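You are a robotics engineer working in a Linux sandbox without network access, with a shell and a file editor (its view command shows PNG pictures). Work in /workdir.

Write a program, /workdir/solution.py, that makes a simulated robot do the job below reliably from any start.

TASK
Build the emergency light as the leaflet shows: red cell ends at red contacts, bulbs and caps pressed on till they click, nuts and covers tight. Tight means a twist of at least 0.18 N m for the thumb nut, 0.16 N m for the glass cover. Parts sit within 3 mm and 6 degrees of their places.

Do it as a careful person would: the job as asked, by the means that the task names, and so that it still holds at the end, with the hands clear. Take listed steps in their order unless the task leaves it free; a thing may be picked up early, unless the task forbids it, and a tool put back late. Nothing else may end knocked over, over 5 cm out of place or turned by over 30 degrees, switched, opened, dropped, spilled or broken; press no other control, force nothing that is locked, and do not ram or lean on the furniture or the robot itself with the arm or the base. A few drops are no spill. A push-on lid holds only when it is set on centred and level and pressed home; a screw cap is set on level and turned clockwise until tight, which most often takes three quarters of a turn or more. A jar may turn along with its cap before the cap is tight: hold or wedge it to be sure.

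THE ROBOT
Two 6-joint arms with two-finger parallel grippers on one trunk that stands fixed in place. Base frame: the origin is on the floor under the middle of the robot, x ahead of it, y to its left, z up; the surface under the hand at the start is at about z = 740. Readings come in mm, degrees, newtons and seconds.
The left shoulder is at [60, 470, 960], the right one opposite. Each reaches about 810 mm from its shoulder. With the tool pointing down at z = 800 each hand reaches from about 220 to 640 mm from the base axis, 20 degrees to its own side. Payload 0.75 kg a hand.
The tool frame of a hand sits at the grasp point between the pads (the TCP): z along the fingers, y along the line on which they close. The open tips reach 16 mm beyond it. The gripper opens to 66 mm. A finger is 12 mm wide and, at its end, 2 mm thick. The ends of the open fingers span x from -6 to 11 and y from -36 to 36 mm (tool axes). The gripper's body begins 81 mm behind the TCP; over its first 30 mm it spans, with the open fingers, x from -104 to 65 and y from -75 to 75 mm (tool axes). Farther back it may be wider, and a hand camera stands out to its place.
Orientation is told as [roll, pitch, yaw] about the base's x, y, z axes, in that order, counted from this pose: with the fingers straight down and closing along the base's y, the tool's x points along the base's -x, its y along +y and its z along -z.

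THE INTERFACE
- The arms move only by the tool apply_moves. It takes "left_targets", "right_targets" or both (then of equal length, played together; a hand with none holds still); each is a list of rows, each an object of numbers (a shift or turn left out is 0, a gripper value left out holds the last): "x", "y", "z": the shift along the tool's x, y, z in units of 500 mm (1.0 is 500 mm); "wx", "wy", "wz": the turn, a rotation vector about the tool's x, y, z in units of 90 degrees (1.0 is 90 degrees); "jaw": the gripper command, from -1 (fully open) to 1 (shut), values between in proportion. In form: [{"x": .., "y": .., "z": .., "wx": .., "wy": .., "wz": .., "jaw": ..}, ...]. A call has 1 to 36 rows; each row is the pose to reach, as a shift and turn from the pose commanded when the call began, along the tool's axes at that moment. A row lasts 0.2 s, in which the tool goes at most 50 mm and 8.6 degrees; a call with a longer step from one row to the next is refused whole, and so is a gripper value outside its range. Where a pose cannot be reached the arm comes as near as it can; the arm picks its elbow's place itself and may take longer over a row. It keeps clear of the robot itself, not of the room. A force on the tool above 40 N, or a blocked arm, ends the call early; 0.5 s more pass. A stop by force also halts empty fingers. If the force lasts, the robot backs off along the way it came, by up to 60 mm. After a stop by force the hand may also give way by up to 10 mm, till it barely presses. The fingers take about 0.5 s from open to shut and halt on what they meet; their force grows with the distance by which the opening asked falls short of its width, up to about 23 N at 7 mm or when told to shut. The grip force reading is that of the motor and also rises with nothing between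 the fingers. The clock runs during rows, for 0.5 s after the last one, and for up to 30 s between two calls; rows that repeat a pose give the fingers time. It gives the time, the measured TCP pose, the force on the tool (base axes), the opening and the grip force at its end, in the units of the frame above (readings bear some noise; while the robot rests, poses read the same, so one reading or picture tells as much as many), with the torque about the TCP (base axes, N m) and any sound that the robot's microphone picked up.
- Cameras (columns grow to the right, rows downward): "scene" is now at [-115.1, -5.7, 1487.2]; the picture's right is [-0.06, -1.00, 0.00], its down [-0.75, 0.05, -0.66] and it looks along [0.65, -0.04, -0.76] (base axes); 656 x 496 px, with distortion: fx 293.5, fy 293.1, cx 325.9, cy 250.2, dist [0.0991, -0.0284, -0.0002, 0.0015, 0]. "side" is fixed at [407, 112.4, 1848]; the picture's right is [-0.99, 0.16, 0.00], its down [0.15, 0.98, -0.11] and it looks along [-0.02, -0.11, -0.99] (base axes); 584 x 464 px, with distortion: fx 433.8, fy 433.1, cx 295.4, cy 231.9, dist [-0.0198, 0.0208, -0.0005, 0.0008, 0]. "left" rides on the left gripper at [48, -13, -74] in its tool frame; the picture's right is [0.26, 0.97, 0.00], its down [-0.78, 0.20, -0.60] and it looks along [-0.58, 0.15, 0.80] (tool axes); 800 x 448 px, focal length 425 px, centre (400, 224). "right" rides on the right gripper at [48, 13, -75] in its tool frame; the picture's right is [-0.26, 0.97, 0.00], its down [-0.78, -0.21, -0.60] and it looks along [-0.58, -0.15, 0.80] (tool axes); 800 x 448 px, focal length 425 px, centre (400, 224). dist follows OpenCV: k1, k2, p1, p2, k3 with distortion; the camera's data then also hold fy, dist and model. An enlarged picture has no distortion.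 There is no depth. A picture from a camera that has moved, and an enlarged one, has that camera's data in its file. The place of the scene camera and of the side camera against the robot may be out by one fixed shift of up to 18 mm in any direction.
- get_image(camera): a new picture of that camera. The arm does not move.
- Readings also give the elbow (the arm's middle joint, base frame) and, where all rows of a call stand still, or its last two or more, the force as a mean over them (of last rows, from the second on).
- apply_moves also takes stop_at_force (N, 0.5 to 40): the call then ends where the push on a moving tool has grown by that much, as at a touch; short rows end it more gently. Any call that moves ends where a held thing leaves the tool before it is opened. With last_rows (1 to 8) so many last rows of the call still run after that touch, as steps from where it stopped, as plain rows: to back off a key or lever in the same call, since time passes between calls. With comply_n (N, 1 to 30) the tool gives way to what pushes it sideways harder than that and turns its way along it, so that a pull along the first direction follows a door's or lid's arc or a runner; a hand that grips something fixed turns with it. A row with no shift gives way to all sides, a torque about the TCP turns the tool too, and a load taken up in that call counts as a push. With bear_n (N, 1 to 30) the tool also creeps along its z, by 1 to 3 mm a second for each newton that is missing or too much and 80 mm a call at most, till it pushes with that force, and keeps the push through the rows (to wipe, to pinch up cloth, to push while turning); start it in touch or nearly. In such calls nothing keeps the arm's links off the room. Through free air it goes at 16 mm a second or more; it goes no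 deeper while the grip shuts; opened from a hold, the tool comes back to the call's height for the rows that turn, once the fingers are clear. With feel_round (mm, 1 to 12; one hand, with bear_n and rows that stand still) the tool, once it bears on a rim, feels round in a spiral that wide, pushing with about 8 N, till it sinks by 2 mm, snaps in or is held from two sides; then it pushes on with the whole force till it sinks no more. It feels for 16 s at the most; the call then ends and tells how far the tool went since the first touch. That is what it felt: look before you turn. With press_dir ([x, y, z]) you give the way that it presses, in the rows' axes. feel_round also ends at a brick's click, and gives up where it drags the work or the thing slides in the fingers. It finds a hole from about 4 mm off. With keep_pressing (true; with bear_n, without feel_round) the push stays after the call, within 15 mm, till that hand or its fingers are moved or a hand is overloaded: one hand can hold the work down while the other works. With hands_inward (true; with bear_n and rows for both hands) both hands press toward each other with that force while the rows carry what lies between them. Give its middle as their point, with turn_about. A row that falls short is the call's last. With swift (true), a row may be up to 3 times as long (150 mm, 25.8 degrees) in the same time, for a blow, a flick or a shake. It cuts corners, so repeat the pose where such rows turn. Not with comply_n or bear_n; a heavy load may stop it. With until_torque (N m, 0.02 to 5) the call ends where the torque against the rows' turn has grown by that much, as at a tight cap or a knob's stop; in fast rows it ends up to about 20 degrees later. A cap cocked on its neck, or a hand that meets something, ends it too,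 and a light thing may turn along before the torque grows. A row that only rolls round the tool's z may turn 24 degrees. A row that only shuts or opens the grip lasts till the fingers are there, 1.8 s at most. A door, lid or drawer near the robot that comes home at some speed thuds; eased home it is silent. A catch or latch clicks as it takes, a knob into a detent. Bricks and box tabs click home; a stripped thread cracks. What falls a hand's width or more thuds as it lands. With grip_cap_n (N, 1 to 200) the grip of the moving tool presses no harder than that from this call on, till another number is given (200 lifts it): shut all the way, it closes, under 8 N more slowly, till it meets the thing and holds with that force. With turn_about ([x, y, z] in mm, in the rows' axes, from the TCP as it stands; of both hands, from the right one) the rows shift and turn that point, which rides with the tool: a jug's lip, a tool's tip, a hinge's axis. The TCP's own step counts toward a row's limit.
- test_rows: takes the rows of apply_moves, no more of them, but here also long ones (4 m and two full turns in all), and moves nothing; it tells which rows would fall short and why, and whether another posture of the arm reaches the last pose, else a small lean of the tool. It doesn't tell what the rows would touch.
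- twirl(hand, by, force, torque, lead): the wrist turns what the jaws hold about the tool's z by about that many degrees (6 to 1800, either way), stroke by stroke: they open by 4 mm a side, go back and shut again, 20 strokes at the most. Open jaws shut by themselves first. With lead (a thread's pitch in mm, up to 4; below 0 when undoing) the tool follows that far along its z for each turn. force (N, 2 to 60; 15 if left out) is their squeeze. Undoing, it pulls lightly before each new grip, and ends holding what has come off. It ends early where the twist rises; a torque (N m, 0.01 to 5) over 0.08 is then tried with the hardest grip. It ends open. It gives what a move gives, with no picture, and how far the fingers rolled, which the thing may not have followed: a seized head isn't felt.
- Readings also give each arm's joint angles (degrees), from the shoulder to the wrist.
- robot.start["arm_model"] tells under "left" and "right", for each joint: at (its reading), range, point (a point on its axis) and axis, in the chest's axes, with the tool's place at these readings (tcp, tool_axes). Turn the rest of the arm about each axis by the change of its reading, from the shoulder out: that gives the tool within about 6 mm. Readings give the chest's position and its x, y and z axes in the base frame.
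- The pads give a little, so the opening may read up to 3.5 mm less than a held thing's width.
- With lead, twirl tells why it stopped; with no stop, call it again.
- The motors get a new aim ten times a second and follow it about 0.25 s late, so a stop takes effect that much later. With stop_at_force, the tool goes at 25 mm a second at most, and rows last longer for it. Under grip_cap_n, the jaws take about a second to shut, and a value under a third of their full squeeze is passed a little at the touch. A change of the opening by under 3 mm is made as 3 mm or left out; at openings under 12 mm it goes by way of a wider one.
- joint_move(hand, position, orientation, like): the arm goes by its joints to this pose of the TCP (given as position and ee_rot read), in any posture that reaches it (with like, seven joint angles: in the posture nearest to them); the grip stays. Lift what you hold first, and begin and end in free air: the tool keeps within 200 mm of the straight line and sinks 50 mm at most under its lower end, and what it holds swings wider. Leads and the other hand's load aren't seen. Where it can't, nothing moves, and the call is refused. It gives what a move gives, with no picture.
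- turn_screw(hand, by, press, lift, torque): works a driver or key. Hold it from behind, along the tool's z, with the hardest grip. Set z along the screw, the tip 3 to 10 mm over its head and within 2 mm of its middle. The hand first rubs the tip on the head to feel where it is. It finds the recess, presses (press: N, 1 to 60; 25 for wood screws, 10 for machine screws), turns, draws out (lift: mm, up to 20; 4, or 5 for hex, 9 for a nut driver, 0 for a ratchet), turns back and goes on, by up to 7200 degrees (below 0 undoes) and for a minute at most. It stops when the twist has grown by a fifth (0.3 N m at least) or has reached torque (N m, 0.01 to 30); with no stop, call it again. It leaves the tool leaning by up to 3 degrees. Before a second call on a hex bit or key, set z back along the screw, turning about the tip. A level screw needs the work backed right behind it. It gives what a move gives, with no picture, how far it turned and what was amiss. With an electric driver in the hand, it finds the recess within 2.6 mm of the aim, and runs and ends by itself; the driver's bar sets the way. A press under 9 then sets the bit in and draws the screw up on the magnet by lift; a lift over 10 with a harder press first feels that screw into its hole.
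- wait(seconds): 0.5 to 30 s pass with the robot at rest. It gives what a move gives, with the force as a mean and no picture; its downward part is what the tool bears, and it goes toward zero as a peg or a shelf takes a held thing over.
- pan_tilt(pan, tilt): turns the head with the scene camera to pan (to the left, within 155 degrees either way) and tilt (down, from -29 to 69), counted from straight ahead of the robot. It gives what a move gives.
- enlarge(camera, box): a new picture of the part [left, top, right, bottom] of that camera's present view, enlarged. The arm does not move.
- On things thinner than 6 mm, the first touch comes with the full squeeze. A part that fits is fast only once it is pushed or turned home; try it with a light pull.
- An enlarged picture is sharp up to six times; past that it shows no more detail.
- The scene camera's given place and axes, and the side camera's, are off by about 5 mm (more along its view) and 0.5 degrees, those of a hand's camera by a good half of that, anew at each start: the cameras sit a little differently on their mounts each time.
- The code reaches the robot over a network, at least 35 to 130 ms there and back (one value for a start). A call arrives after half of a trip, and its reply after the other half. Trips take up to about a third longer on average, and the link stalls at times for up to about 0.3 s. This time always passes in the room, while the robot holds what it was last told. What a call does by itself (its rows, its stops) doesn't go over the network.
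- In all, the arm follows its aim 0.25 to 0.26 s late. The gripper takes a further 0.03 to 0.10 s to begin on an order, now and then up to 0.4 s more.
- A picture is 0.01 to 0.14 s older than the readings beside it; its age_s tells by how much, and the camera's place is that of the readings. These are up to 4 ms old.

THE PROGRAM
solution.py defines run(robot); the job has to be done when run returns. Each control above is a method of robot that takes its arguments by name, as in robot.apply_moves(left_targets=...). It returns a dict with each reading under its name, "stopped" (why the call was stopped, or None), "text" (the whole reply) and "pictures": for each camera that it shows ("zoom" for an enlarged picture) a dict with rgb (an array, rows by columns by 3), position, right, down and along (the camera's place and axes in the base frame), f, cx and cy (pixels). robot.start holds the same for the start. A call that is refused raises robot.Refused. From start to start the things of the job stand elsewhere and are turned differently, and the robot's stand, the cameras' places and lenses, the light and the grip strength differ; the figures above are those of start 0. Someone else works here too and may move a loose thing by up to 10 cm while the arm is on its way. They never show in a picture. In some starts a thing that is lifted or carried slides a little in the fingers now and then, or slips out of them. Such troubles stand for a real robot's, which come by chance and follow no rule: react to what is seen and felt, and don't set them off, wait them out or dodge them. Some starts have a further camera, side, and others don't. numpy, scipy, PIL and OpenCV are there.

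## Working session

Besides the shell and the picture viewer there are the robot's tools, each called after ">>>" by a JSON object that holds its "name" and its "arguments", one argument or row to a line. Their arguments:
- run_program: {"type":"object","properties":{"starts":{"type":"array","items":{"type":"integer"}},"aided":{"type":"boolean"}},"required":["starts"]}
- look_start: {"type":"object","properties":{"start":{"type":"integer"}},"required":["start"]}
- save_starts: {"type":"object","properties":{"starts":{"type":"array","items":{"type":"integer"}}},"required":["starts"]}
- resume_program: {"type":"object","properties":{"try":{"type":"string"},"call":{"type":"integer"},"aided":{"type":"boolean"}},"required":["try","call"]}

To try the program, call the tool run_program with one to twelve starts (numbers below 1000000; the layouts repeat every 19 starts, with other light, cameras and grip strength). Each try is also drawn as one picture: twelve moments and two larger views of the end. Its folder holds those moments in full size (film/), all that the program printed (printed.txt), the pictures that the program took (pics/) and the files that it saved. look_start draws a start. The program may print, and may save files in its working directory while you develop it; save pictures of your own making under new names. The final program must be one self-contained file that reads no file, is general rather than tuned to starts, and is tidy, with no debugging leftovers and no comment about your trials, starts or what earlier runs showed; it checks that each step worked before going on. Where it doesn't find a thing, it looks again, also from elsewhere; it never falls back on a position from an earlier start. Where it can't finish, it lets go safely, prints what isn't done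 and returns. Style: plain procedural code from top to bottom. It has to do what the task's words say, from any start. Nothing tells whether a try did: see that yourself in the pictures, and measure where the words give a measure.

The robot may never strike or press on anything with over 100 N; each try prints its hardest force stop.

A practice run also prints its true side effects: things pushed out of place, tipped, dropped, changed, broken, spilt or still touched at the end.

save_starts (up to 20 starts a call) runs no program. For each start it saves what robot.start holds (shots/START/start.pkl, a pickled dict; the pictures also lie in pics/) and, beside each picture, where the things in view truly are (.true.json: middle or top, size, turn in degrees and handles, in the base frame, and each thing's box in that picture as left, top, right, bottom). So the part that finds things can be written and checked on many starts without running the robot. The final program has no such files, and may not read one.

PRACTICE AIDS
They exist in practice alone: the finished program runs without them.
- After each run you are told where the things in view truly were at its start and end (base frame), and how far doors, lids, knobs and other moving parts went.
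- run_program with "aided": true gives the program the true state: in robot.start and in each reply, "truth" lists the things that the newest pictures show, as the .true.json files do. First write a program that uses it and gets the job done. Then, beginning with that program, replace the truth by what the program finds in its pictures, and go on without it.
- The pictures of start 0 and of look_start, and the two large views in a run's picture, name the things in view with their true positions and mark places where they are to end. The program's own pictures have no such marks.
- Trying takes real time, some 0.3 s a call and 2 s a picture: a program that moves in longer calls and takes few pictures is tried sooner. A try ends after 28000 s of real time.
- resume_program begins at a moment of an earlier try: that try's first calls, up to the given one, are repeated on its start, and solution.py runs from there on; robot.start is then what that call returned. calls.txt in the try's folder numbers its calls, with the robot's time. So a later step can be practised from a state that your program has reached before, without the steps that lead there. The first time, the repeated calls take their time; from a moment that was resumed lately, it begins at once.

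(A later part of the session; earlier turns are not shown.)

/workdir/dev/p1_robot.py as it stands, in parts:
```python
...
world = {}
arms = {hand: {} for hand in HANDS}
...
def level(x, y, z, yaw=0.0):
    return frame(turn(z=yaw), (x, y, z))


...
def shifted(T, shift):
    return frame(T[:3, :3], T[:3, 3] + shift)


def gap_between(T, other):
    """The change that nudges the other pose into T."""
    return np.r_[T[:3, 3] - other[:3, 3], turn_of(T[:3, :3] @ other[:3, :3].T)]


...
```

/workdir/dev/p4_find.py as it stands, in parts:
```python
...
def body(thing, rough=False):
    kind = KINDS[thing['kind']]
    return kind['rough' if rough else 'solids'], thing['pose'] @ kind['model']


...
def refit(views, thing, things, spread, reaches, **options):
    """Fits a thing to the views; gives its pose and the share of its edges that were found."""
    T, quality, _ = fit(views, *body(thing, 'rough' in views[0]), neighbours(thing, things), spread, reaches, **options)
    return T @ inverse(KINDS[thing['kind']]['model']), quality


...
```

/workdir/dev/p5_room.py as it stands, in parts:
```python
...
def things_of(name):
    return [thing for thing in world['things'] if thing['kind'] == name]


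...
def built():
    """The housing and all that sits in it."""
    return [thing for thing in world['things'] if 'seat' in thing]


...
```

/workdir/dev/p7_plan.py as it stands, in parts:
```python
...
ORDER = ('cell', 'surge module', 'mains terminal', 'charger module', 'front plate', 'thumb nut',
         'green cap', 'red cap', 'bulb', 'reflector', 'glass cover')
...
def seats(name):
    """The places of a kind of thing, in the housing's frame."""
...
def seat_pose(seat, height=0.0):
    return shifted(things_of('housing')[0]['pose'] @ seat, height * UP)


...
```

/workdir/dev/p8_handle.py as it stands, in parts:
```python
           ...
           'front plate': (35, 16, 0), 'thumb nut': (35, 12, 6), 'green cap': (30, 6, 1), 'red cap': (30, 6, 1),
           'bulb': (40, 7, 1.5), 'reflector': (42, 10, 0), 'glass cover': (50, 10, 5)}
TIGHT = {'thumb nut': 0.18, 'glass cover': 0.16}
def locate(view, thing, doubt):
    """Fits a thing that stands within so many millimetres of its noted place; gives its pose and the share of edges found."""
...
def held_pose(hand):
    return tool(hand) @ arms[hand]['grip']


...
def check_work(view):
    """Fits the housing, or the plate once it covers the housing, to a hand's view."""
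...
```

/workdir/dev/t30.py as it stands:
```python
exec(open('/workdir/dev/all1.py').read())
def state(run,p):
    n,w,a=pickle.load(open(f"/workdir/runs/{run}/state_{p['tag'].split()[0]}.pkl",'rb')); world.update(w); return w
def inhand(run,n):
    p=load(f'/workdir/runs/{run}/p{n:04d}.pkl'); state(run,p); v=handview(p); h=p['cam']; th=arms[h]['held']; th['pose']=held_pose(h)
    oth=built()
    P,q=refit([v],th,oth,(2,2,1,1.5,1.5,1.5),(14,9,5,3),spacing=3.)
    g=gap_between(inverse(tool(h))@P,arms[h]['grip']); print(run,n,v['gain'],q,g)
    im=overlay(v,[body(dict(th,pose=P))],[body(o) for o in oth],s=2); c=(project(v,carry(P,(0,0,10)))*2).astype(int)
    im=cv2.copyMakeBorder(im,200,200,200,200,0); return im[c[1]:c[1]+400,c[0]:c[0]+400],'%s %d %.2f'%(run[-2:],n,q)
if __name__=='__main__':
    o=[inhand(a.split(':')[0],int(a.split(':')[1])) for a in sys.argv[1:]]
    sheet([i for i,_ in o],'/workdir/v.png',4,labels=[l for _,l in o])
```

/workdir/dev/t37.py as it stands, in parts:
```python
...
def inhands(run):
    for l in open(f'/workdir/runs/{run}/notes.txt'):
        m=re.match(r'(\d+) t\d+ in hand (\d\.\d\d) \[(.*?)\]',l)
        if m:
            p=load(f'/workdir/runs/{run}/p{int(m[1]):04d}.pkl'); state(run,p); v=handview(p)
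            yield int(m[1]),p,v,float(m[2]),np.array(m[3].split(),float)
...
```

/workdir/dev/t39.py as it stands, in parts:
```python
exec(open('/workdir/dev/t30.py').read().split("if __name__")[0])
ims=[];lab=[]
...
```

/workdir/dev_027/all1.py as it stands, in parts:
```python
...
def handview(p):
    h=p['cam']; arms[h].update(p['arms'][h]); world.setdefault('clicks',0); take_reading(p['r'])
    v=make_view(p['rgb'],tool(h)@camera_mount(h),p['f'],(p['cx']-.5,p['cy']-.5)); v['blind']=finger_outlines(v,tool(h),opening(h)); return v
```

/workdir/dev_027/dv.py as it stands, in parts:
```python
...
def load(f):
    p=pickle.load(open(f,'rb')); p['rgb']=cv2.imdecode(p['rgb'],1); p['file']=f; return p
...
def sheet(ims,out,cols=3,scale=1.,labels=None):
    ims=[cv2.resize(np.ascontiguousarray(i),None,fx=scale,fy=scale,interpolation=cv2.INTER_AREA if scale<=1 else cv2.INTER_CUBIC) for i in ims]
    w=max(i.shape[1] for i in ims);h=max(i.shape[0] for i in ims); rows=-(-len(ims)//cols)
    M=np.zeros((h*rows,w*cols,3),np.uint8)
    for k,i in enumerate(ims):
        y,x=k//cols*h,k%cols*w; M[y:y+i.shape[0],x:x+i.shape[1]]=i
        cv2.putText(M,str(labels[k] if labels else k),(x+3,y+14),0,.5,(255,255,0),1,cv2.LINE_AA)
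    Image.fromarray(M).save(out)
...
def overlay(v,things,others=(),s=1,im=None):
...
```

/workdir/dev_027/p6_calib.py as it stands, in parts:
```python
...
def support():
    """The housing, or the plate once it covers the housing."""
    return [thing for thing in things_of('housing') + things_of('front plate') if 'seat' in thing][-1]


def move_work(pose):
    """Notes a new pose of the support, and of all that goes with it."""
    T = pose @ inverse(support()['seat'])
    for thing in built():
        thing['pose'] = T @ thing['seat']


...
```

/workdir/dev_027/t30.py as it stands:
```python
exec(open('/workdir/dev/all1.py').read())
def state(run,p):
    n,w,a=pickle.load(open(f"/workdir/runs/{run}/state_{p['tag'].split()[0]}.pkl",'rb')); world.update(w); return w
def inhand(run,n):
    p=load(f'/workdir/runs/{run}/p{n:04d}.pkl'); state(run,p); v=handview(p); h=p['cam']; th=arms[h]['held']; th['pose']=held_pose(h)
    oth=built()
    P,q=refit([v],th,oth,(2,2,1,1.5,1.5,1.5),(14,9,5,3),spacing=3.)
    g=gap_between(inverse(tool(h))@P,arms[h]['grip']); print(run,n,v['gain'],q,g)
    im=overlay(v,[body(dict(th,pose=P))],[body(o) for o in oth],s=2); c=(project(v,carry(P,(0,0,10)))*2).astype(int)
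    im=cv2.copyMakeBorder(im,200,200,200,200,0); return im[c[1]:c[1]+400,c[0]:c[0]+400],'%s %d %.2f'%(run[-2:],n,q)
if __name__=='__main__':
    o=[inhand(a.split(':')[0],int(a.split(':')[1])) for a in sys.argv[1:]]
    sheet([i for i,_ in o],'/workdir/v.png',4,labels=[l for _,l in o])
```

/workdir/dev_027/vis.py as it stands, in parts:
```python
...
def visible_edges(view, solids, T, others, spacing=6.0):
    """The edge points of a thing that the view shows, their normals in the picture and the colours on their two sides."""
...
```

View /workdir/v.png

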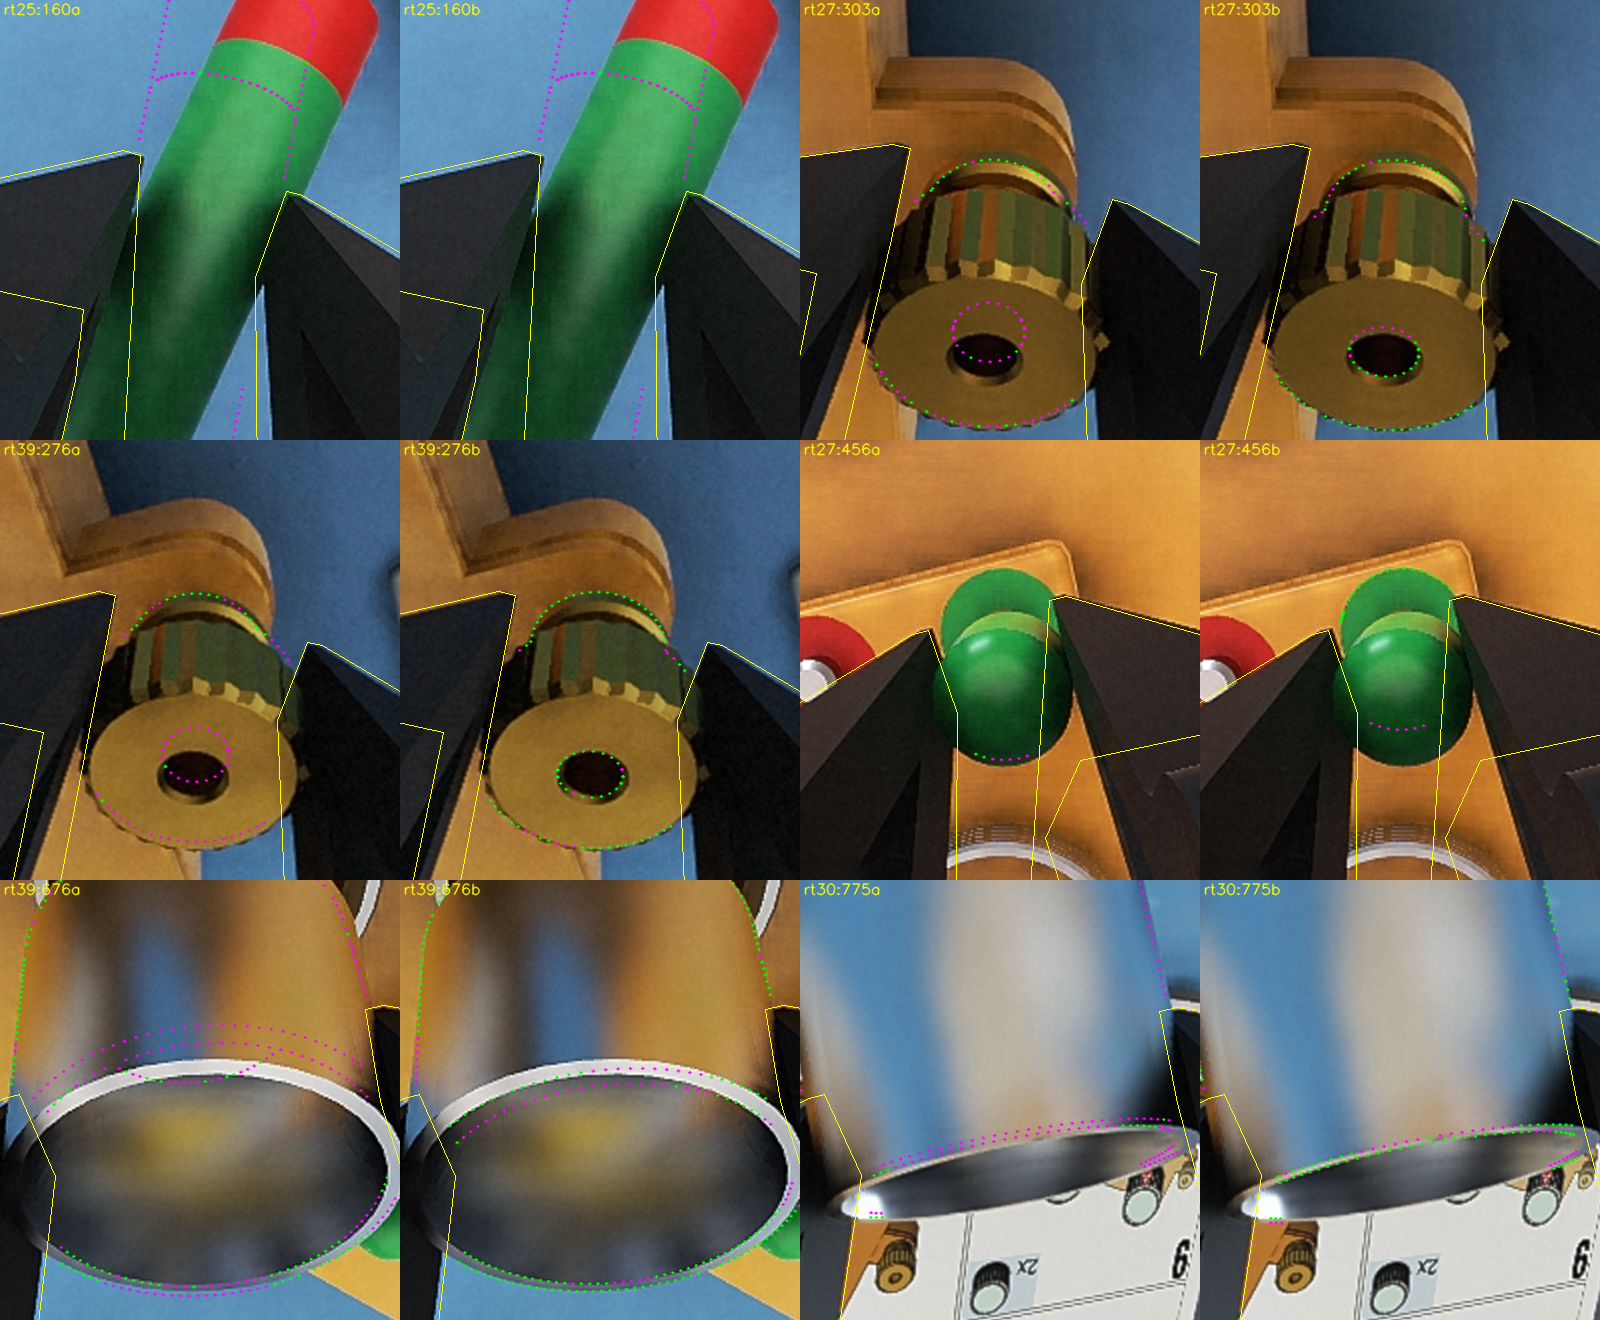

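```bash
cd /workdir; export OMP_NUM_THREADS=1 OPENBLAS_NUM_THREADS=1; awk '$1>=296 && $1<=310' runs/034_start27/notes.txt | cut -c1-140;  awk '$1>=268 && $1<=282' runs/034_start39/notes.txt | cut -c1-140
cat > dev/t40.py <<'E'
exec(open('/workdir/dev/t30.py').read().split("if __name__")[0])
import re
L=[]
def note(*a): L.append(a)
for run in sys.argv[1:]:
    for l in open(f'/workdir/runs/{run}/notes.txt'):
        if '=====' in l: xy=np.array(re.findall(r'\[(.*?)\]',l)[1].split(),float)
        m=re.match(r'(\d+) t\d+ seen (.*) (\d\.\d\d) \[(.*)\]',l)
        if m:
            p=load(f'/workdir/runs/{run}/p{int(m[1]):04d}.pkl'); name=m[2]; k=ORDER.index(name)
            st='glass' if name=='glass cover' else ORDER[k+1].split()[0]
            _,w,_=pickle.load(open(f'/workdir/runs/{run}/state_{st}.pkl','rb')); world.update(w); v=handview(p); world['things']=built()
            if name=='glass cover':
                for s in seats(name): world['things'].append(dict(kind=name,seat=s,pose=seat_pose(s)))
            th=min(things_of(name),key=lambda t:np.linalg.norm(t['pose'][:2,3]-xy))
            try:
                move_work(shifted(support()['pose'],np.r_[xy-th['pose'][:2,3],0])); check_work(v); check_work(v)
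            except Trouble: print('lost'); continue
            P,q=locate(v,th,6); g=gap_between(P,th['pose'])
            print(name[:9].ljust(9),run[-2:],m[1],m[3],'%.2f'%q,g[[0,1,2,5]].round(1),'work %.2f'%L[-1][1])
E
(python dev/t40.py 034_start25 034_start30 034_start22 > /tmp/i.txt &  python dev/t40.py 034_start27 034_start28 034_start39 > /tmp/j.txt; wait); cat /tmp/i.txt /tmp/j.txt | sort | tr -s ' ' | awk '{printf "%s | ", $0; if (NR%3==0) print ""}'
```

```text
298 t503 in hand 0.92 [-0.0 -0.0 -0.2 0.0 0.2 -0.0] 24.50 [9.2 5.7 3.0 -0.2]
298 t503 work 0.80 [-0.2 0.3 0.4 -0.1 -0.1 0.2]
300 t505 in hand 0.86 [0.1 -0.1 -0.0 -0.1 0.2 0.0] 24.50 [8.6 5.8 1.3 -0.5]
300 t505 work 0.77 [0.1 -0.0 0.2 0.0 0.1 0.0]
301 t506 in 0 [0.6 -1.3 16.5 0.0 0.0 -0.0] [3.7 -2.4 10.2 -0.5 -0.7 0.3] [2.7 -1.9 9.3]
303 t507 in hand 0.52 [-0.4 -0.3 -0.2 0.2 0.2 -0.0] 24.10 [5.2 0.8 1.7 0.8]
303 t507 work 0.80 [0.1 -0.2 -0.4 -0.1 -0.1 -0.0]
305 t510 in 1 [0.0 0.6 15.0 -0.1 0.0 0.1] [-0.6 -0.3 7.3 -0.1 -0.1 -0.3] [-4.9 3.8 6.9]
307 t514 stroke -159.60 5.55 [-1.4 1.8 8.1 2.2 -1.3] -0.01 False
269 t384 in hand 0.89 [0.0 -0.1 -0.1 0.2 0.3 0.0] 24.40 [8.9 6.2 3.4 -0.9]
271 t385 in hand 0.88 [0.1 -0.0 -0.0 -0.0 0.2 0.0] 24.40 [8.8 5.3 3.3 -0.1]
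271 t385 work 0.84 [-0.2 0.1 0.1 -0.0 -0.1 0.2]
273 t386 in hand 0.86 [0.0 -0.0 0.0 0.0 0.2 0.0] 24.40 [8.6 6.6 2.9 -0.0]
273 t386 work 0.87 [0.0 -0.1 -0.2 -0.0 0.0 -0.2]
274 t388 in 0 [0.0 -0.5 17.2 0.2 0.1 0.2] [3.9 -2.2 9.8 -0.4 -0.8 0.2] [-0.9 1.2 10.8]
276 t389 in hand 0.58 [-0.9 0.2 -0.2 0.2 0.3 -0.0] 24.40 [5.8 1.5 0.1 -0.1]
276 t389 work 0.82 [0.2 -0.0 -0.1 -0.0 -0.0 0.0]
279 t392 in 1 [0.3 -0.4 15.0 -0.0 -0.1 0.2] [-0.0 0.4 6.5 -0.1 -0.2 -0.1] [-1.6 0.8 9.8]
281 t396 stroke -159.88 5.55 [-1.7 0.8 6.4 2.6 -0.7] 0.03 False
bulb 22 598 0.77 0.80 [-0.1 -0. 1.8 0. ] work 0.89 | bulb 22 610 0.74 0.76 [-0.3 -0.3 1.1 0. ] work 0.86 | bulb 22 633 0.81 0.83 [0.1 0.4 0.6 0. ] work 0.80 | 
bulb 22 646 0.79 0.78 [-0.2 0.3 0.3 -0.1] work 0.78 | bulb 25 592 0.76 0.85 [-0.2 0.2 1. 0. ] work 0.87 | bulb 25 603 0.80 0.79 [-0.2 0.1 0.9 0.1] work 0.92 | 
bulb 25 645 0.80 0.77 [-0.4 -0.3 1.9 0. ] work 0.89 | bulb 25 658 0.76 0.77 [-0.2 0.1 0.4 0. ] work 0.85 | bulb 27 521 0.83 0.80 [-0.1 0.2 1.5 -0. ] work 0.93 | 
bulb 27 533 0.79 0.76 [ 0. -0. 0.2 -0.1] work 0.93 | bulb 27 554 0.95 0.88 [ 0.3 0.2 1.4 -0. ] work 0.82 | bulb 27 567 0.77 0.75 [-0.1 0.2 0.5 -0. ] work 0.89 | 
bulb 28 571 0.52 0.66 [-0.2 -0.3 2.1 -0. ] work 0.80 | bulb 28 582 0.70 0.68 [-0. -0.1 1. 0. ] work 0.81 | bulb 28 604 0.60 0.73 [-0.3 -0.7 2.1 0. ] work 0.86 | 
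bulb 28 617 0.72 0.68 [-0.7 0.5 1.2 -0. ] work 0.87 | bulb 30 663 0.82 0.74 [0. 0.1 1.5 0. ] work 0.90 | bulb 30 675 0.82 0.79 [-0.3 -0.1 0.6 0.1] work 0.90 | 
bulb 30 696 0.74 0.75 [-0.6 -0.3 1.7 0. ] work 0.88 | bulb 30 710 0.75 0.74 [ 0.2 0.1 0.3 -0. ] work 0.79 | bulb 39 595 0.62 0.74 [-0.5 -0.6 1.5 0. ] work 0.96 | 
bulb 39 611 0.75 0.73 [ 0. 0.1 0.7 -0. ] work 0.89 | bulb 39 651 0.82 0.81 [-0.3 -0. 1.1 0. ] work 0.80 | bulb 39 662 0.80 0.78 [0.1 0.1 0.2 0. ] work 0.83 | 
cell 22 118 0.94 0.95 [ 1.6 -0.4 -1.8 -1. ] work 0.93 | cell 22 138 0.91 0.95 [ 1.7 -0.2 -1.6 -0. ] work 0.93 | cell 22 158 0.96 0.96 [ 0.8 -0.3 -1.4 0. ] work 0.87 | 
cell 22 94 0.96 0.96 [ 1. 0.4 -1.8 -0.3] work 0.95 | cell 25 113 0.96 0.96 [-0.4 -0.2 1. -0. ] work 0.88 | cell 25 148 0.94 0.93 [ 1.5 0.9 -1.5 -0.1] work 0.90 | 
cell 25 189 0.95 0.94 [ 0.8 0.7 -1.4 -0.2] work 0.87 | cell 25 90 0.96 0.96 [-0.5 0.6 0.9 -0. ] work 0.94 | cell 27 100 0.95 0.95 [ 1.6 -0.3 -3.1 -0.3] work 0.95 | 
cell 27 119 0.96 0.96 [ 0.8 -0.1 -1.1 -0.2] work 0.86 | cell 27 141 0.93 0.95 [ 1.7 0.4 -3.1 0. ] work 0.93 | cell 27 161 0.84 0.88 [ 2.2 -0.5 -1.5 -0.4] work 0.87 | 
cell 28 180 0.95 0.96 [-0.4 0.6 -1.5 0. ] work 0.93 | cell 28 82 0.97 0.97 [-0.7 0.6 -0.9 -0.3] work 0.90 | cell 30 108 0.92 0.95 [ 2.4 0.4 -3.6 0.2] work 0.93 | 
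cell 30 128 0.96 0.96 [ 0.8 -0. -1.4 -0.1] work 0.94 | cell 30 168 0.55 0.66 [ 4.3 -0.2 8.5 1.1] work 0.87 | cell 30 87 0.97 0.97 [ 0.6 -0.1 -0.9 -0.1] work 0.90 | 
cell 39 110 0.96 0.96 [ 1. 0.1 -1.5 -0.3] work 0.89 | cell 39 131 0.95 0.95 [ 2.1 0.2 -1.8 0.2] work 0.93 | cell 39 153 0.96 0.96 [ 2. -0.4 1.1 0.2] work 0.90 | 
cell 39 89 0.96 0.96 [ 0.6 0.6 -1.5 -0.5] work 0.93 | charger m 22 240 0.93 0.93 [ 0.1 0.4 -0.2 0.1] work 0.91 | charger m 25 278 0.93 0.92 [-0.2 0.3 -0. -0.1] work 0.84 | 
charger m 27 243 0.91 0.91 [ 0.1 -0.1 0.4 0. ] work 0.83 | charger m 28 303 0.93 0.93 [ 0.1 0.4 0.2 -0.1] work 0.90 | charger m 30 326 0.90 0.90 [ 0.2 -0.1 0.4 0.2] work 0.87 | 
charger m 39 228 0.92 0.92 [ 0.3 -0.4 0.1 0.1] work 0.85 | front pla 22 267 0.89 0.89 [-0. 0. 0. -0.] work 0.88 | front pla 25 302 0.91 0.91 [-0. 0. 0. -0.] work 0.88 | 
front pla 27 284 0.89 0.89 [-0. 0. 0.1 0. ] work 0.88 | front pla 28 328 0.90 0.89 [-0. -0. 0.1 0. ] work 0.87 | front pla 30 367 0.86 0.87 [ 0.1 -0. -0.1 0. ] work 0.88 | 
front pla 39 255 0.89 0.89 [-0. -0. 0.1 -0. ] work 0.87 | glass cov 22 728 0.73 0.94 [ 0. -0.6 0.2 -0. ] work 0.94 | glass cov 22 775 0.74 0.96 [-0.1 -0.2 0. -0. ] work 0.96 | 
glass cov 25 848 0.67 0.91 [-0.1 0.5 0.8 -0. ] work 0.94 | glass cov 25 933 0.75 0.85 [-0.2 -0.4 0.9 -0. ] work 0.97 | glass cov 27 660 0.78 0.95 [ 0. -0.8 0.9 0. ] work 0.98 | 
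glass cov 27 726 0.79 0.95 [ 0.2 -0.1 -0.2 0.3] work 0.96 | glass cov 28 732 0.90 0.92 [ 0.1 -0.2 0.1 -0.2] work 0.87 | glass cov 28 798 0.76 0.95 [ 0. -0.7 0.4 -0. ] work 0.98 | 
glass cov 30 835 0.69 0.91 [-0.3 0.3 -0. 0. ] work 0.97 | glass cov 30 878 0.71 0.95 [-0.2 -0.8 0.6 0.2] work 0.98 | glass cov 39 862 0.84 0.91 [ 0. -0.1 -0.1 0. ] work 0.97 | 
green cap 22 549 0.71 0.81 [ 0.6 0.5 0.2 -0. ] work 0.84 | green cap 22 559 0.00 0.71 [-2.7 -2.5 9.2 -0. ] work 0.87 | green cap 25 531 0.78 0.80 [ 1. -0.4 0.3 -0. ] work 0.91 | 
green cap 25 541 0.75 0.76 [ 0.3 -0. 0.1 0. ] work 0.90 | green cap 27 465 0.00 0.00 [0. 0. 0. 0.] work 0.96 | green cap 27 477 0.00 0.75 [-0. -0.1 0. 0. ] work 0.93 | 
green cap 28 522 0.79 0.80 [-2. -1.2 4.2 -0. ] work 0.82 | green cap 30 613 0.78 0.78 [0.4 0.2 0.4 0. ] work 0.90 | green cap 39 513 0.76 0.76 [ 0.9 -0.7 0.1 0. ] work 0.89 | 
green cap 39 523 0.00 0.76 [-1.4 0.9 4.4 -0. ] work 0.92 | lost | lost | 
mains ter 22 213 0.89 0.92 [-0.5 0.1 0.7 -0.1] work 0.73 | mains ter 25 247 0.88 0.88 [ 0.4 -0.4 0.6 -0. ] work 0.78 | mains ter 27 214 0.91 0.89 [ 0.1 -0.3 0.5 -0.1] work 0.85 | 
mains ter 28 260 0.92 0.95 [0.6 0.4 0.5 0.2] work 0.86 | mains ter 30 280 0.92 0.97 [ 0.3 0.3 1. -0.1] work 0.88 | mains ter 39 201 0.90 0.93 [-0.3 -0.9 -1.7 -0.2] work 0.95 | 
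red cap 22 580 0.85 0.85 [ 0.5 0.3 -0. -0. ] work 0.85 | red cap 25 563 0.88 0.88 [ 1.1 -0.2 0.7 0. ] work 0.87 | red cap 25 573 0.83 0.84 [ 0.1 -0.1 0.3 -0. ] work 0.91 | 
red cap 27 501 0.83 0.83 [-0.1 -0. 0.4 -0. ] work 0.91 | red cap 28 548 0.85 0.85 [ 0.3 0.3 -0.2 0. ] work 0.85 | red cap 30 633 0.68 0.79 [-1.5 -3.2 -4.4 0. ] work 0.83 | 
red cap 30 643 0.84 0.84 [0. 0.1 0. 0. ] work 0.88 | red cap 39 565 0.85 0.87 [-0.8 0.7 3.4 -0. ] work 0.79 | red cap 39 575 0.83 0.85 [-1.4 0.6 3.7 0. ] work 0.80 | 
reflector 22 666 0.78 0.87 [ 0.6 0.9 0.1 -0. ] work 0.76 | reflector 22 686 0.96 0.98 [ 0.5 0.8 0.1 -0.1] work 0.78 | reflector 25 728 0.62 0.88 [ 1. 0.2 0.4 -0. ] work 0.75 | 
reflector 25 770 0.78 0.90 [ 1.1 -0. 0.3 -0.1] work 0.67 | reflector 27 587 0.98 0.98 [ 0.8 1.1 -0.2 -0. ] work 0.80 | reflector 27 607 0.71 0.97 [ 0.1 -0.9 0.3 -0. ] work 0.89 | 
reflector 28 668 0.72 0.89 [-0.3 -0.4 0. 0. ] work 0.78 | reflector 28 687 0.77 0.83 [-0.6 1.2 -0. 0. ] work 0.85 | reflector 30 766 0.70 0.88 [-0.6 -0.1 0.2 0.3] work 0.79 | 
reflector 30 787 0.67 0.83 [0.7 0.3 0.7 0. ] work 0.76 | reflector 39 683 0.98 0.98 [-0.6 -0.1 -0.1 0.1] work 0.86 | reflector 39 719 0.97 0.98 [ 1.5 -0.7 -0.6 -0.2] work 0.76 | 
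surge mod 22 177 0.71 0.83 [ 0.3 0.1 -0.8 0.1] work 0.73 | surge mod 25 209 0.88 0.91 [-0.8 0.6 0.6 0.2] work 0.87 | surge mod 27 182 0.70 0.77 [0.9 0.2 5.4 0.2] work 0.75 | 
surge mod 28 217 0.87 0.88 [-0.8 -0.1 0.2 1.4] work 0.87 | surge mod 30 209 0.88 0.88 [-1.5 -0.1 1. 0.6] work 0.85 | surge mod 39 174 0.91 0.88 [ 0.2 -0. 0.5 -0.1] work 0.82 | 
thumb nut 22 444 0.70 0.75 [-0.1 -2. 3.4 -0. ] work 0.89 | thumb nut 25 390 0.85 0.94 [ 0.4 -1.2 0.9 0. ] work 0.82 | thumb nut 25 485 0.84 0.89 [ 0.7 -0.4 1. 0. ] work 0.93 | 
thumb nut 27 353 0.87 0.84 [-1.4 0.1 0.7 -0. ] work 0.95 | thumb nut 27 445 0.88 0.85 [-1.7 0.2 -0.1 0. ] work 0.92 | thumb nut 28 405 0.92 0.91 [-2.1 -0.7 0.5 -0. ] work 0.80 | 
thumb nut 28 503 0.82 0.82 [ 0.5 0.3 0.4 -0. ] work 0.84 | thumb nut 30 447 0.81 0.83 [ 1.6 -0.1 -0.3 -0. ] work 0.94 | thumb nut 30 575 0.88 0.85 [ 1.5 0.1 0.6 -0. ] work 0.86 | 
thumb nut 39 325 0.87 0.83 [ 1.1 1.2 -0.3 0. ] work 0.82 | thumb nut 39 457 0.90 0.92 [-2. 0.9 0.8 -0. ] work 0.76 | 
```

```bash
cd /workdir; export OMP_NUM_THREADS=1 OPENBLAS_NUM_THREADS=1; for s in 22 25 27 28 30 39; do awk '/===== front/{f=1} /CHECKPOINT thumb/{f=0} f' runs/034_start$s/notes.txt | grep 'in hand\| in [0-9]\|seen\|felt' | cut -d' ' -f1,3- | cut -c1-100 | sed 's/in hand.*/H/' | tr '\n' '|'; echo; done
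```

```text
255 H|258 H|261 H|263 in 0 [-0.6 1.0 17.3 0.1 -0.0 0.0] [0.0 -0.9 0.8 -0.1 -0.1 -0.4] [-1.2 2.5 5.5]|267 seen front plate 0.89 [0.0 0.0 -0.0 0.0 -0.1 -0.0]|
291 H|294 H|296 H|298 in 0 [-0.3 -1.4 19.8 -0.3 -0.2 -0.2] [-1.0 1.6 0.7 0.2 -0.2 0.0] [-5.8 4.0 6.2]|302 seen front plate 0.91 [-0.0 0.0 0.0 -0.0 0.1 -0.0]|
271 H|274 H|277 H|280 in 0 [0.7 -0.4 17.1 -0.3 0.1 0.3] [1.0 -0.3 1.2 0.2 -0.3 -0.3] [3.9 -3.7 8.6]|284 seen front plate 0.89 [-0.0 0.0 0.0 0.0 0.0 0.0]|
317 H|320 H|322 H|324 in 0 [-0.1 -1.2 17.4 -0.2 0.1 0.0] [0.7 0.3 1.0 0.2 -0.2 -0.1] [1.2 0.8 2.4]|328 seen front plate 0.90 [-0.0 -0.0 0.1 -0.0 0.1 -0.0]|
344 H|348 H|351 H|352 in 0 [0.9 -0.3 20.1 -0.1 0.1 -0.3] [0.2 2.1 2.3 0.1 -0.4 0.2] [-6.4 -8.2 5.4]|354 H|357 in 1 [1.0 -0.3 19.4 0.1 -0.1 0.0] [2.3 1.9 9.6 1.3 -0.7 -1.0] [-3.9 -3.8 7.2]|359 H|362 in 2 [-0.2 -1.8 16.3 0.1 0.1 0.1] [0.4 1.8 2.5 0.2 -0.2 0.0] [-7.2 -10.4 1.0]|363 felt [-1.0 1.1 -0.2 2.0 -3.1 1.4]|367 seen front plate 0.86 [0.0 -0.0 -0.1 -0.0 -0.1 0.0]|
244 H|247 H|250 H|251 in 0 [-0.5 -1.0 20.6 -0.2 -0.0 -0.3] [0.7 -1.0 0.7 -0.1 -0.1 -0.1] [-2.3 0.9 8.4]|255 seen front plate 0.89 [-0.0 -0.0 0.0 0.0 0.0 -0.0]|
```

```bash
cd /workdir; export OMP_NUM_THREADS=1 OPENBLAS_NUM_THREADS=1; python - <<'E'
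exec(open('/workdir/dev/t30.py').read().split("if __name__")[0])
ims=[];lab=[]
for s,n in ((22,258),(22,267),(25,294),(25,302),(30,348),(30,367),(39,247),(39,255),(27,274)):
    run=f'034_start{s}'; p=load(f'/workdir/runs/{run}/p{n:04d}.pkl'); state(run,p); v=handview(p); h=p['cam']; H=things_of('housing')[0]; pl=things_of('front plate')[0]
    pl['pose']=held_pose(h) if arms[h]['held'] else seat_pose(level(0,0,44))
    P,q=refit([v],H,[pl],(6,6,2,.6,.6,3),(16,10,6,3)); print(s,n,q,gap_between(P,H['pose']),len(visible_edges(v,*body(H),[body(pl)],5.)[0]))
    ims.append(overlay(v,[body(dict(H,pose=P))],[body(pl)])); lab.append(f'{s} {n}')
sheet(ims,'/workdir/v.png',3,.65,lab)
E
```

```text
22 258 0.0 [0. 0. 0. 0. 0. 0.] 0
22 267 0.0 [0. 0. 0. 0. 0. 0.] 6
25 294 0.0 [0. 0. 0. 0. 0. 0.] 0
25 302 0.6071428571428571 [ 0.04  0.15  0.04  0.01  0.01 -0.02] 24
30 348 0.0 [0. 0. 0. 0. 0. 0.] 0
30 367 0.0 [0. 0. 0. 0. 0. 0.] 0
39 247 0.0 [0. 0. 0. 0. 0. 0.] 0
39 255 0.6129032258064516 [ 0.02  0.69 -0.04 -0.02 -0.03  0.  ] 24
27 274 0.0 [0. 0. 0. 0. 0. 0.] 0
```

View /workdir/v.png

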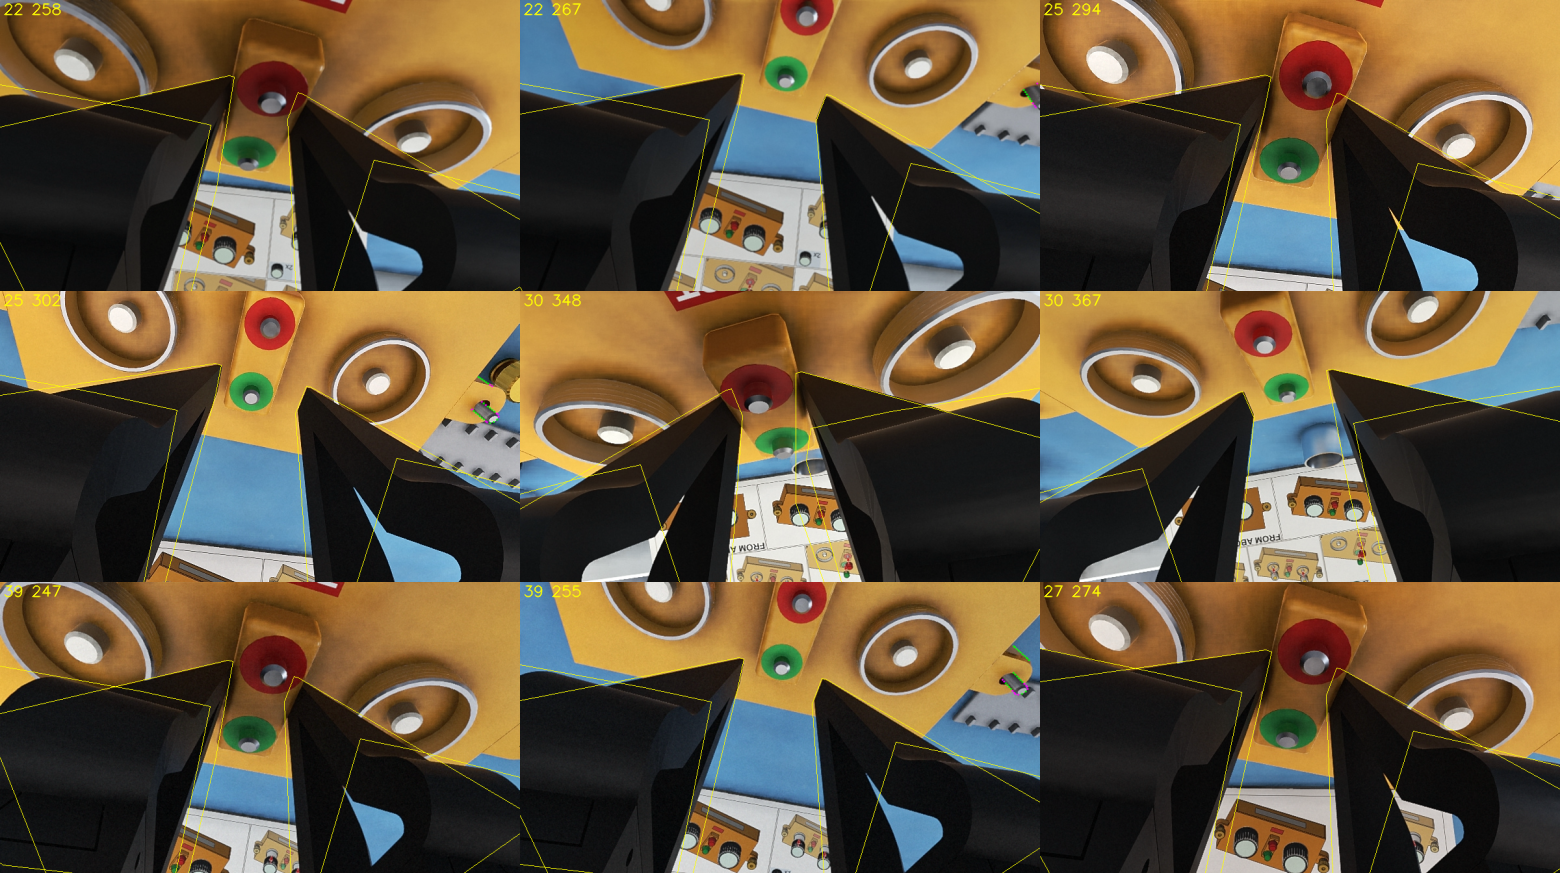

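```bash
cd /workdir; cat dev/jl.py; python dev/jl.py 034_start22 316 332 | cut -c1-260; awk '$1>=318 && $1<=400' runs/034_start22/notes.txt | grep -v 'route\|in hand' | cut -c1-150 | head -24
```

```text
exec(open('/workdir/dev/all1.py').read())
def logs(run): return [json.loads(l) for l in open(f'/workdir/runs/{run}/log.jsonl')]
def jtable(run,h,a,b):
    L=[d for d in logs(run) if 'r' in d and 'left_position' in d['r']]
    for d,e in zip(L,L[1:]):
        if a<=d['n']<=b and d['name']=='apply_moves':
            world['clicks']=0; take_reading(d['r']); q=joints(h); aim=np.array(e['aim'][h]); print(d['n'],'q',q,'lag',q-aim,'p',read_pose(h)[:3,3].round(1))
    print('play',play_of(h,q))
318 t557 stroke -159.48 0.22 [0.9 1.6 0.0 0.5 1.2] 0.03 False
322 t569 TROUBLE something has slipped out of the left hand
332 t580 survey work 0.45
332 t580 refound (0.80 0.80 0.08)
332 t580 survey ((glaver [525.0 -292.0] 0.97) (glaver [493.0 -463.0] 0.96) (bululb [365.0 -236.0] 0.94) (bululb [440.0 -269.0] 0.94) (thunut [253.0 20
334 t590 work 0.91 [-0.5 -1.1 0.2 0.3 -0.3 -0.2]
338 t594 closed 24.60 25.60 [1.4 0.2 0.9 0.0 0.1 -0.1] 26.00
340 t596 stroke -62.99 0.19 [0.4 1.5 -0.4 0.2 0.7] -0.24 True
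344 t600 work 0.89 [0.4 -0.6 0.6 -0.2 0.3 -0.4]
357 t613 twists [0.0 4.0 17.3 25.0 31.0] 24.60
360 t617 ===== thumb nut left relay 5.21 0.00 [252.6 204.6] [290.0 -20.0] [64.2 52.3 64.7 1.9 60.7 2.1]
362 t620 hover thumb nut 0.78 [1.8 -0.0 0.0 0.0 0.0 -0.0]
365 t623 closed 25.20 25.60 [-0.8 -0.2 0.4 0.0 0.2 0.2] 25.80
371 t630 down [-0.1 -0.6 -1.2 -0.4 -0.2 -0.1]
374 t633 ===== thumb nut right  1.11 0.00 [289.9 -20.6] [392.1 -109.2] [46.4 37.3 83.0 3.0 57.4 6.9]
381 t650 hover thumb nut 0.69 [0.2 0.3 -0.0 -0.0 0.0 0.0]
384 t654 closed 25.20 25.60 [-0.4 -0.4 -0.4 0.1 -0.1 -0.1] 26.20
389 t658 work 0.95 [0.1 1.3 -1.0 -0.1 0.0 0.1]
392 t660 work 0.90 [0.4 0.4 0.2 -0.0 0.0 -0.1]
393 t662 in 0 [0.6 0.5 16.6 0.2 -0.1 0.2] [0.1 0.2 6.9 0.3 -0.2 -0.0] [-6.2 -5.9 6.7]
395 t667 stroke 160.23 5.58 [-0.6 -0.1 6.4 1.6 0.1] -0.04 False
400 t680 stroke 159.85 4.69 [-0.3 0.4 5.6 -0.0 0.4] 0.02 False
```

```bash
cd /workdir; awk '$1>=483 && $1<=545' runs/034_start22/notes.txt | grep -v 'route\|in hand' | cut -c1-170 | head -24; echo;  awk '$1>=249 && $1<=272' runs/034_start27/notes.txt | cut -c1-270; echo; awk '$1>=750 && $1<=810' runs/034_start39/notes.txt | cut -c1-170
```

```text
483 t839 work 0.92 [0.0 0.5 -0.0 -0.1 0.0 0.0]
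483 t839 ===== green cap right  4.31 8.00 [196.9 -320.4] [388.8 -40.7] [52.1 40.6 74.2 1.2 55.2 12.9]
486 t847 hover green cap 0.76 [0.1 -0.1 0.1 -0.0 -0.0 0.0]
492 t852 TROUBLE the fingers do not get round the green cap
500 t859 survey work 0.94
500 t859 survey ((glaver [525.0 -292.0] 0.97) (glaver [493.0 -463.0] 0.96) (bululb [365.0 -236.0] 0.94) (bululb [440.0 -269.0] 0.94) (redcap [282.0 -300.0] 0.87) (reftor 
502 t867 search [460.0 0.0 740.0] 18
504 t873 search [460.0 0.0 740.0] 18
507 t882 search [460.0 -190.0 740.0] 18
509 t887 search [460.0 -190.0 740.0] 18
512 t897 search [280.0 0.0 740.0] 18
514 t905 search [280.0 0.0 740.0] 18
517 t914 search [280.0 -190.0 740.0] 18
519 t918 search [280.0 -190.0 740.0] 18
522 t928 search [460.0 190.0 740.0] 18
524 t930 search [460.0 190.0 740.0] 18
527 t938 search [280.0 -380.0 740.0] 19
527 t938 ===== green cap right  4.31 8.00 [197.3 -320.7] [388.8 -40.7] [52.1 40.6 74.2 1.2 55.2 12.9]
529 t945 hover green cap 0.80 [-0.1 0.3 0.0 -0.0 -0.0 -0.0]
536 t952 closed 14.50 15.00 [1.9 1.2 0.7 0.4 -0.4 0.1] 26.20
540 t958 work 0.84 [-0.0 -0.0 -0.3 0.1 0.1 0.1]
543 t960 work 0.81 [0.0 0.1 0.0 0.1 0.1 0.1]
545 t963 in 0 [-0.4 0.9 8.9 0.2 -0.2 0.2] [1.3 0.6 0.5 0.1 -0.3 -0.2] [1.5 1.6 9.2]

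249 t433 touch left 8.01 [0.2 0.3 1.1 0.2 0.1 0.0] [-2.3 4.5 8.4]
250 t434 CHECKPOINT front
250 t434 ===== front plate left  1.99 8.00 [267.8 -0.5] [423.5 36.0] [52.5 48.9 62.5 -7.5 62.8 35.1]
252 t436 hover front plate 0.87 [-0.9 -0.4 1.2 0.1 0.1 -0.1]
256 t440 closed 23.80 24 [0.2 -0.2 1.2 0.1 -0.1 -0.1] 29.10
257 t442 TROUBLE something has slipped out of the left hand
264 t452 survey work 0.89
264 t452 survey ((froate [266.0 -0.0] 0.88) (glaver [459.0 -227.0] 0.97) (glaver [457.0 -436.0] 0.97) (bululb [332.0 -359.0] 0.94) (bululb [299.0 -232.0] 0.93) (thunut [310.0 241.0] 0.90) (redcap [245.0 -255.0] 0.88) (thunut [373.0 154.0] 0.85) (grecap [236.0 -375.0] 0.
264 t452 ===== front plate left  1.99 8.00 [265.9 -0.2] [423.5 36.0] [52.5 48.9 62.5 -7.5 62.8 35.1]
266 t462 hover front plate 0.85 [-0.5 -0.3 1.5 0.1 0.1 0.2]
269 t466 closed 23.80 24 [0.5 1.2 -0.3 0.1 0.1 0.5] 28.80
271 t468 in hand 0.83 [0.0 -0.2 -0.5 0.0 -0.0 0.5] 23.80 [8.3 7.6 3.7 1.8]
271 t468 route 2 15.32

751 t1127 in hand 0.95 [0.0 0.1 0.0 -0.1 0.1 -0.0] 56.20 [9.5 8.8 4.1 2.4]
751 t1127 work 0.93 [-0.1 -0.1 0.2 -0.1 0.1 -0.1]
754 t1130 in 0 [-0.7 0.0 10.0 0.1 -0.0 0.2] [-0.1 0.1 6.1 0.0 0.1 0.1] [-8.7 8.6 6.9]
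756 t1134 stroke -159.45 4.09 [1.1 -0.6 6.1 -1.8 1.0] 0.08 False
761 t1147 stroke -159.50 2.31 [-2.8 -1.4 5.4 -0.8 -0.8] 0.09 False
766 t1161 stroke -159.29 0.54 [-2.1 -1.3 0.3 -0.8 -0.2] 0.10 False
772 t1174 stroke -83.48 0 [-11.8 -3.7 0.2 -1.2 -0.5] -0.32 True
776 t1178 work 0.13 [0.0 -0.5 0.2 0.1 -0.1 -0.3]
776 t1178 TROUBLE the housing is not where it was
786 t1187 survey work 0.23
786 t1187 refound (0.38 0.38 0.10)
786 t1187 survey ((glaver [584.0 -201.0] 0.96))
788 t1197 work 0.97 [0.5 -0.1 -0.2 -0.1 0.2 -0.2]
792 t1202 closed 55.60 57.00 [0.1 1.2 -0.2 0.0 -0.1 -0.1] 23.20
796 t1205 work 0.96 [-0.1 0.2 -0.2 0.1 -0.1 0.1]
800 t1210 twists [0.0 27.7] 55.40
803 t1214 ===== glass cover right relay 4.15 8.00 [584.1 -200.9] [240.0 50.0] [68.0 50.4 65.8 9.9 60.2 -68.7]
806 t1224 hover glass cover 0.69 [-1.6 0.8 0.2 0.1 -0.1 -3.1]
809 t1228 closed 55.40 57.00 [-0.6 -0.5 0.1 0.0 -0.0 0.0] 23.00
```

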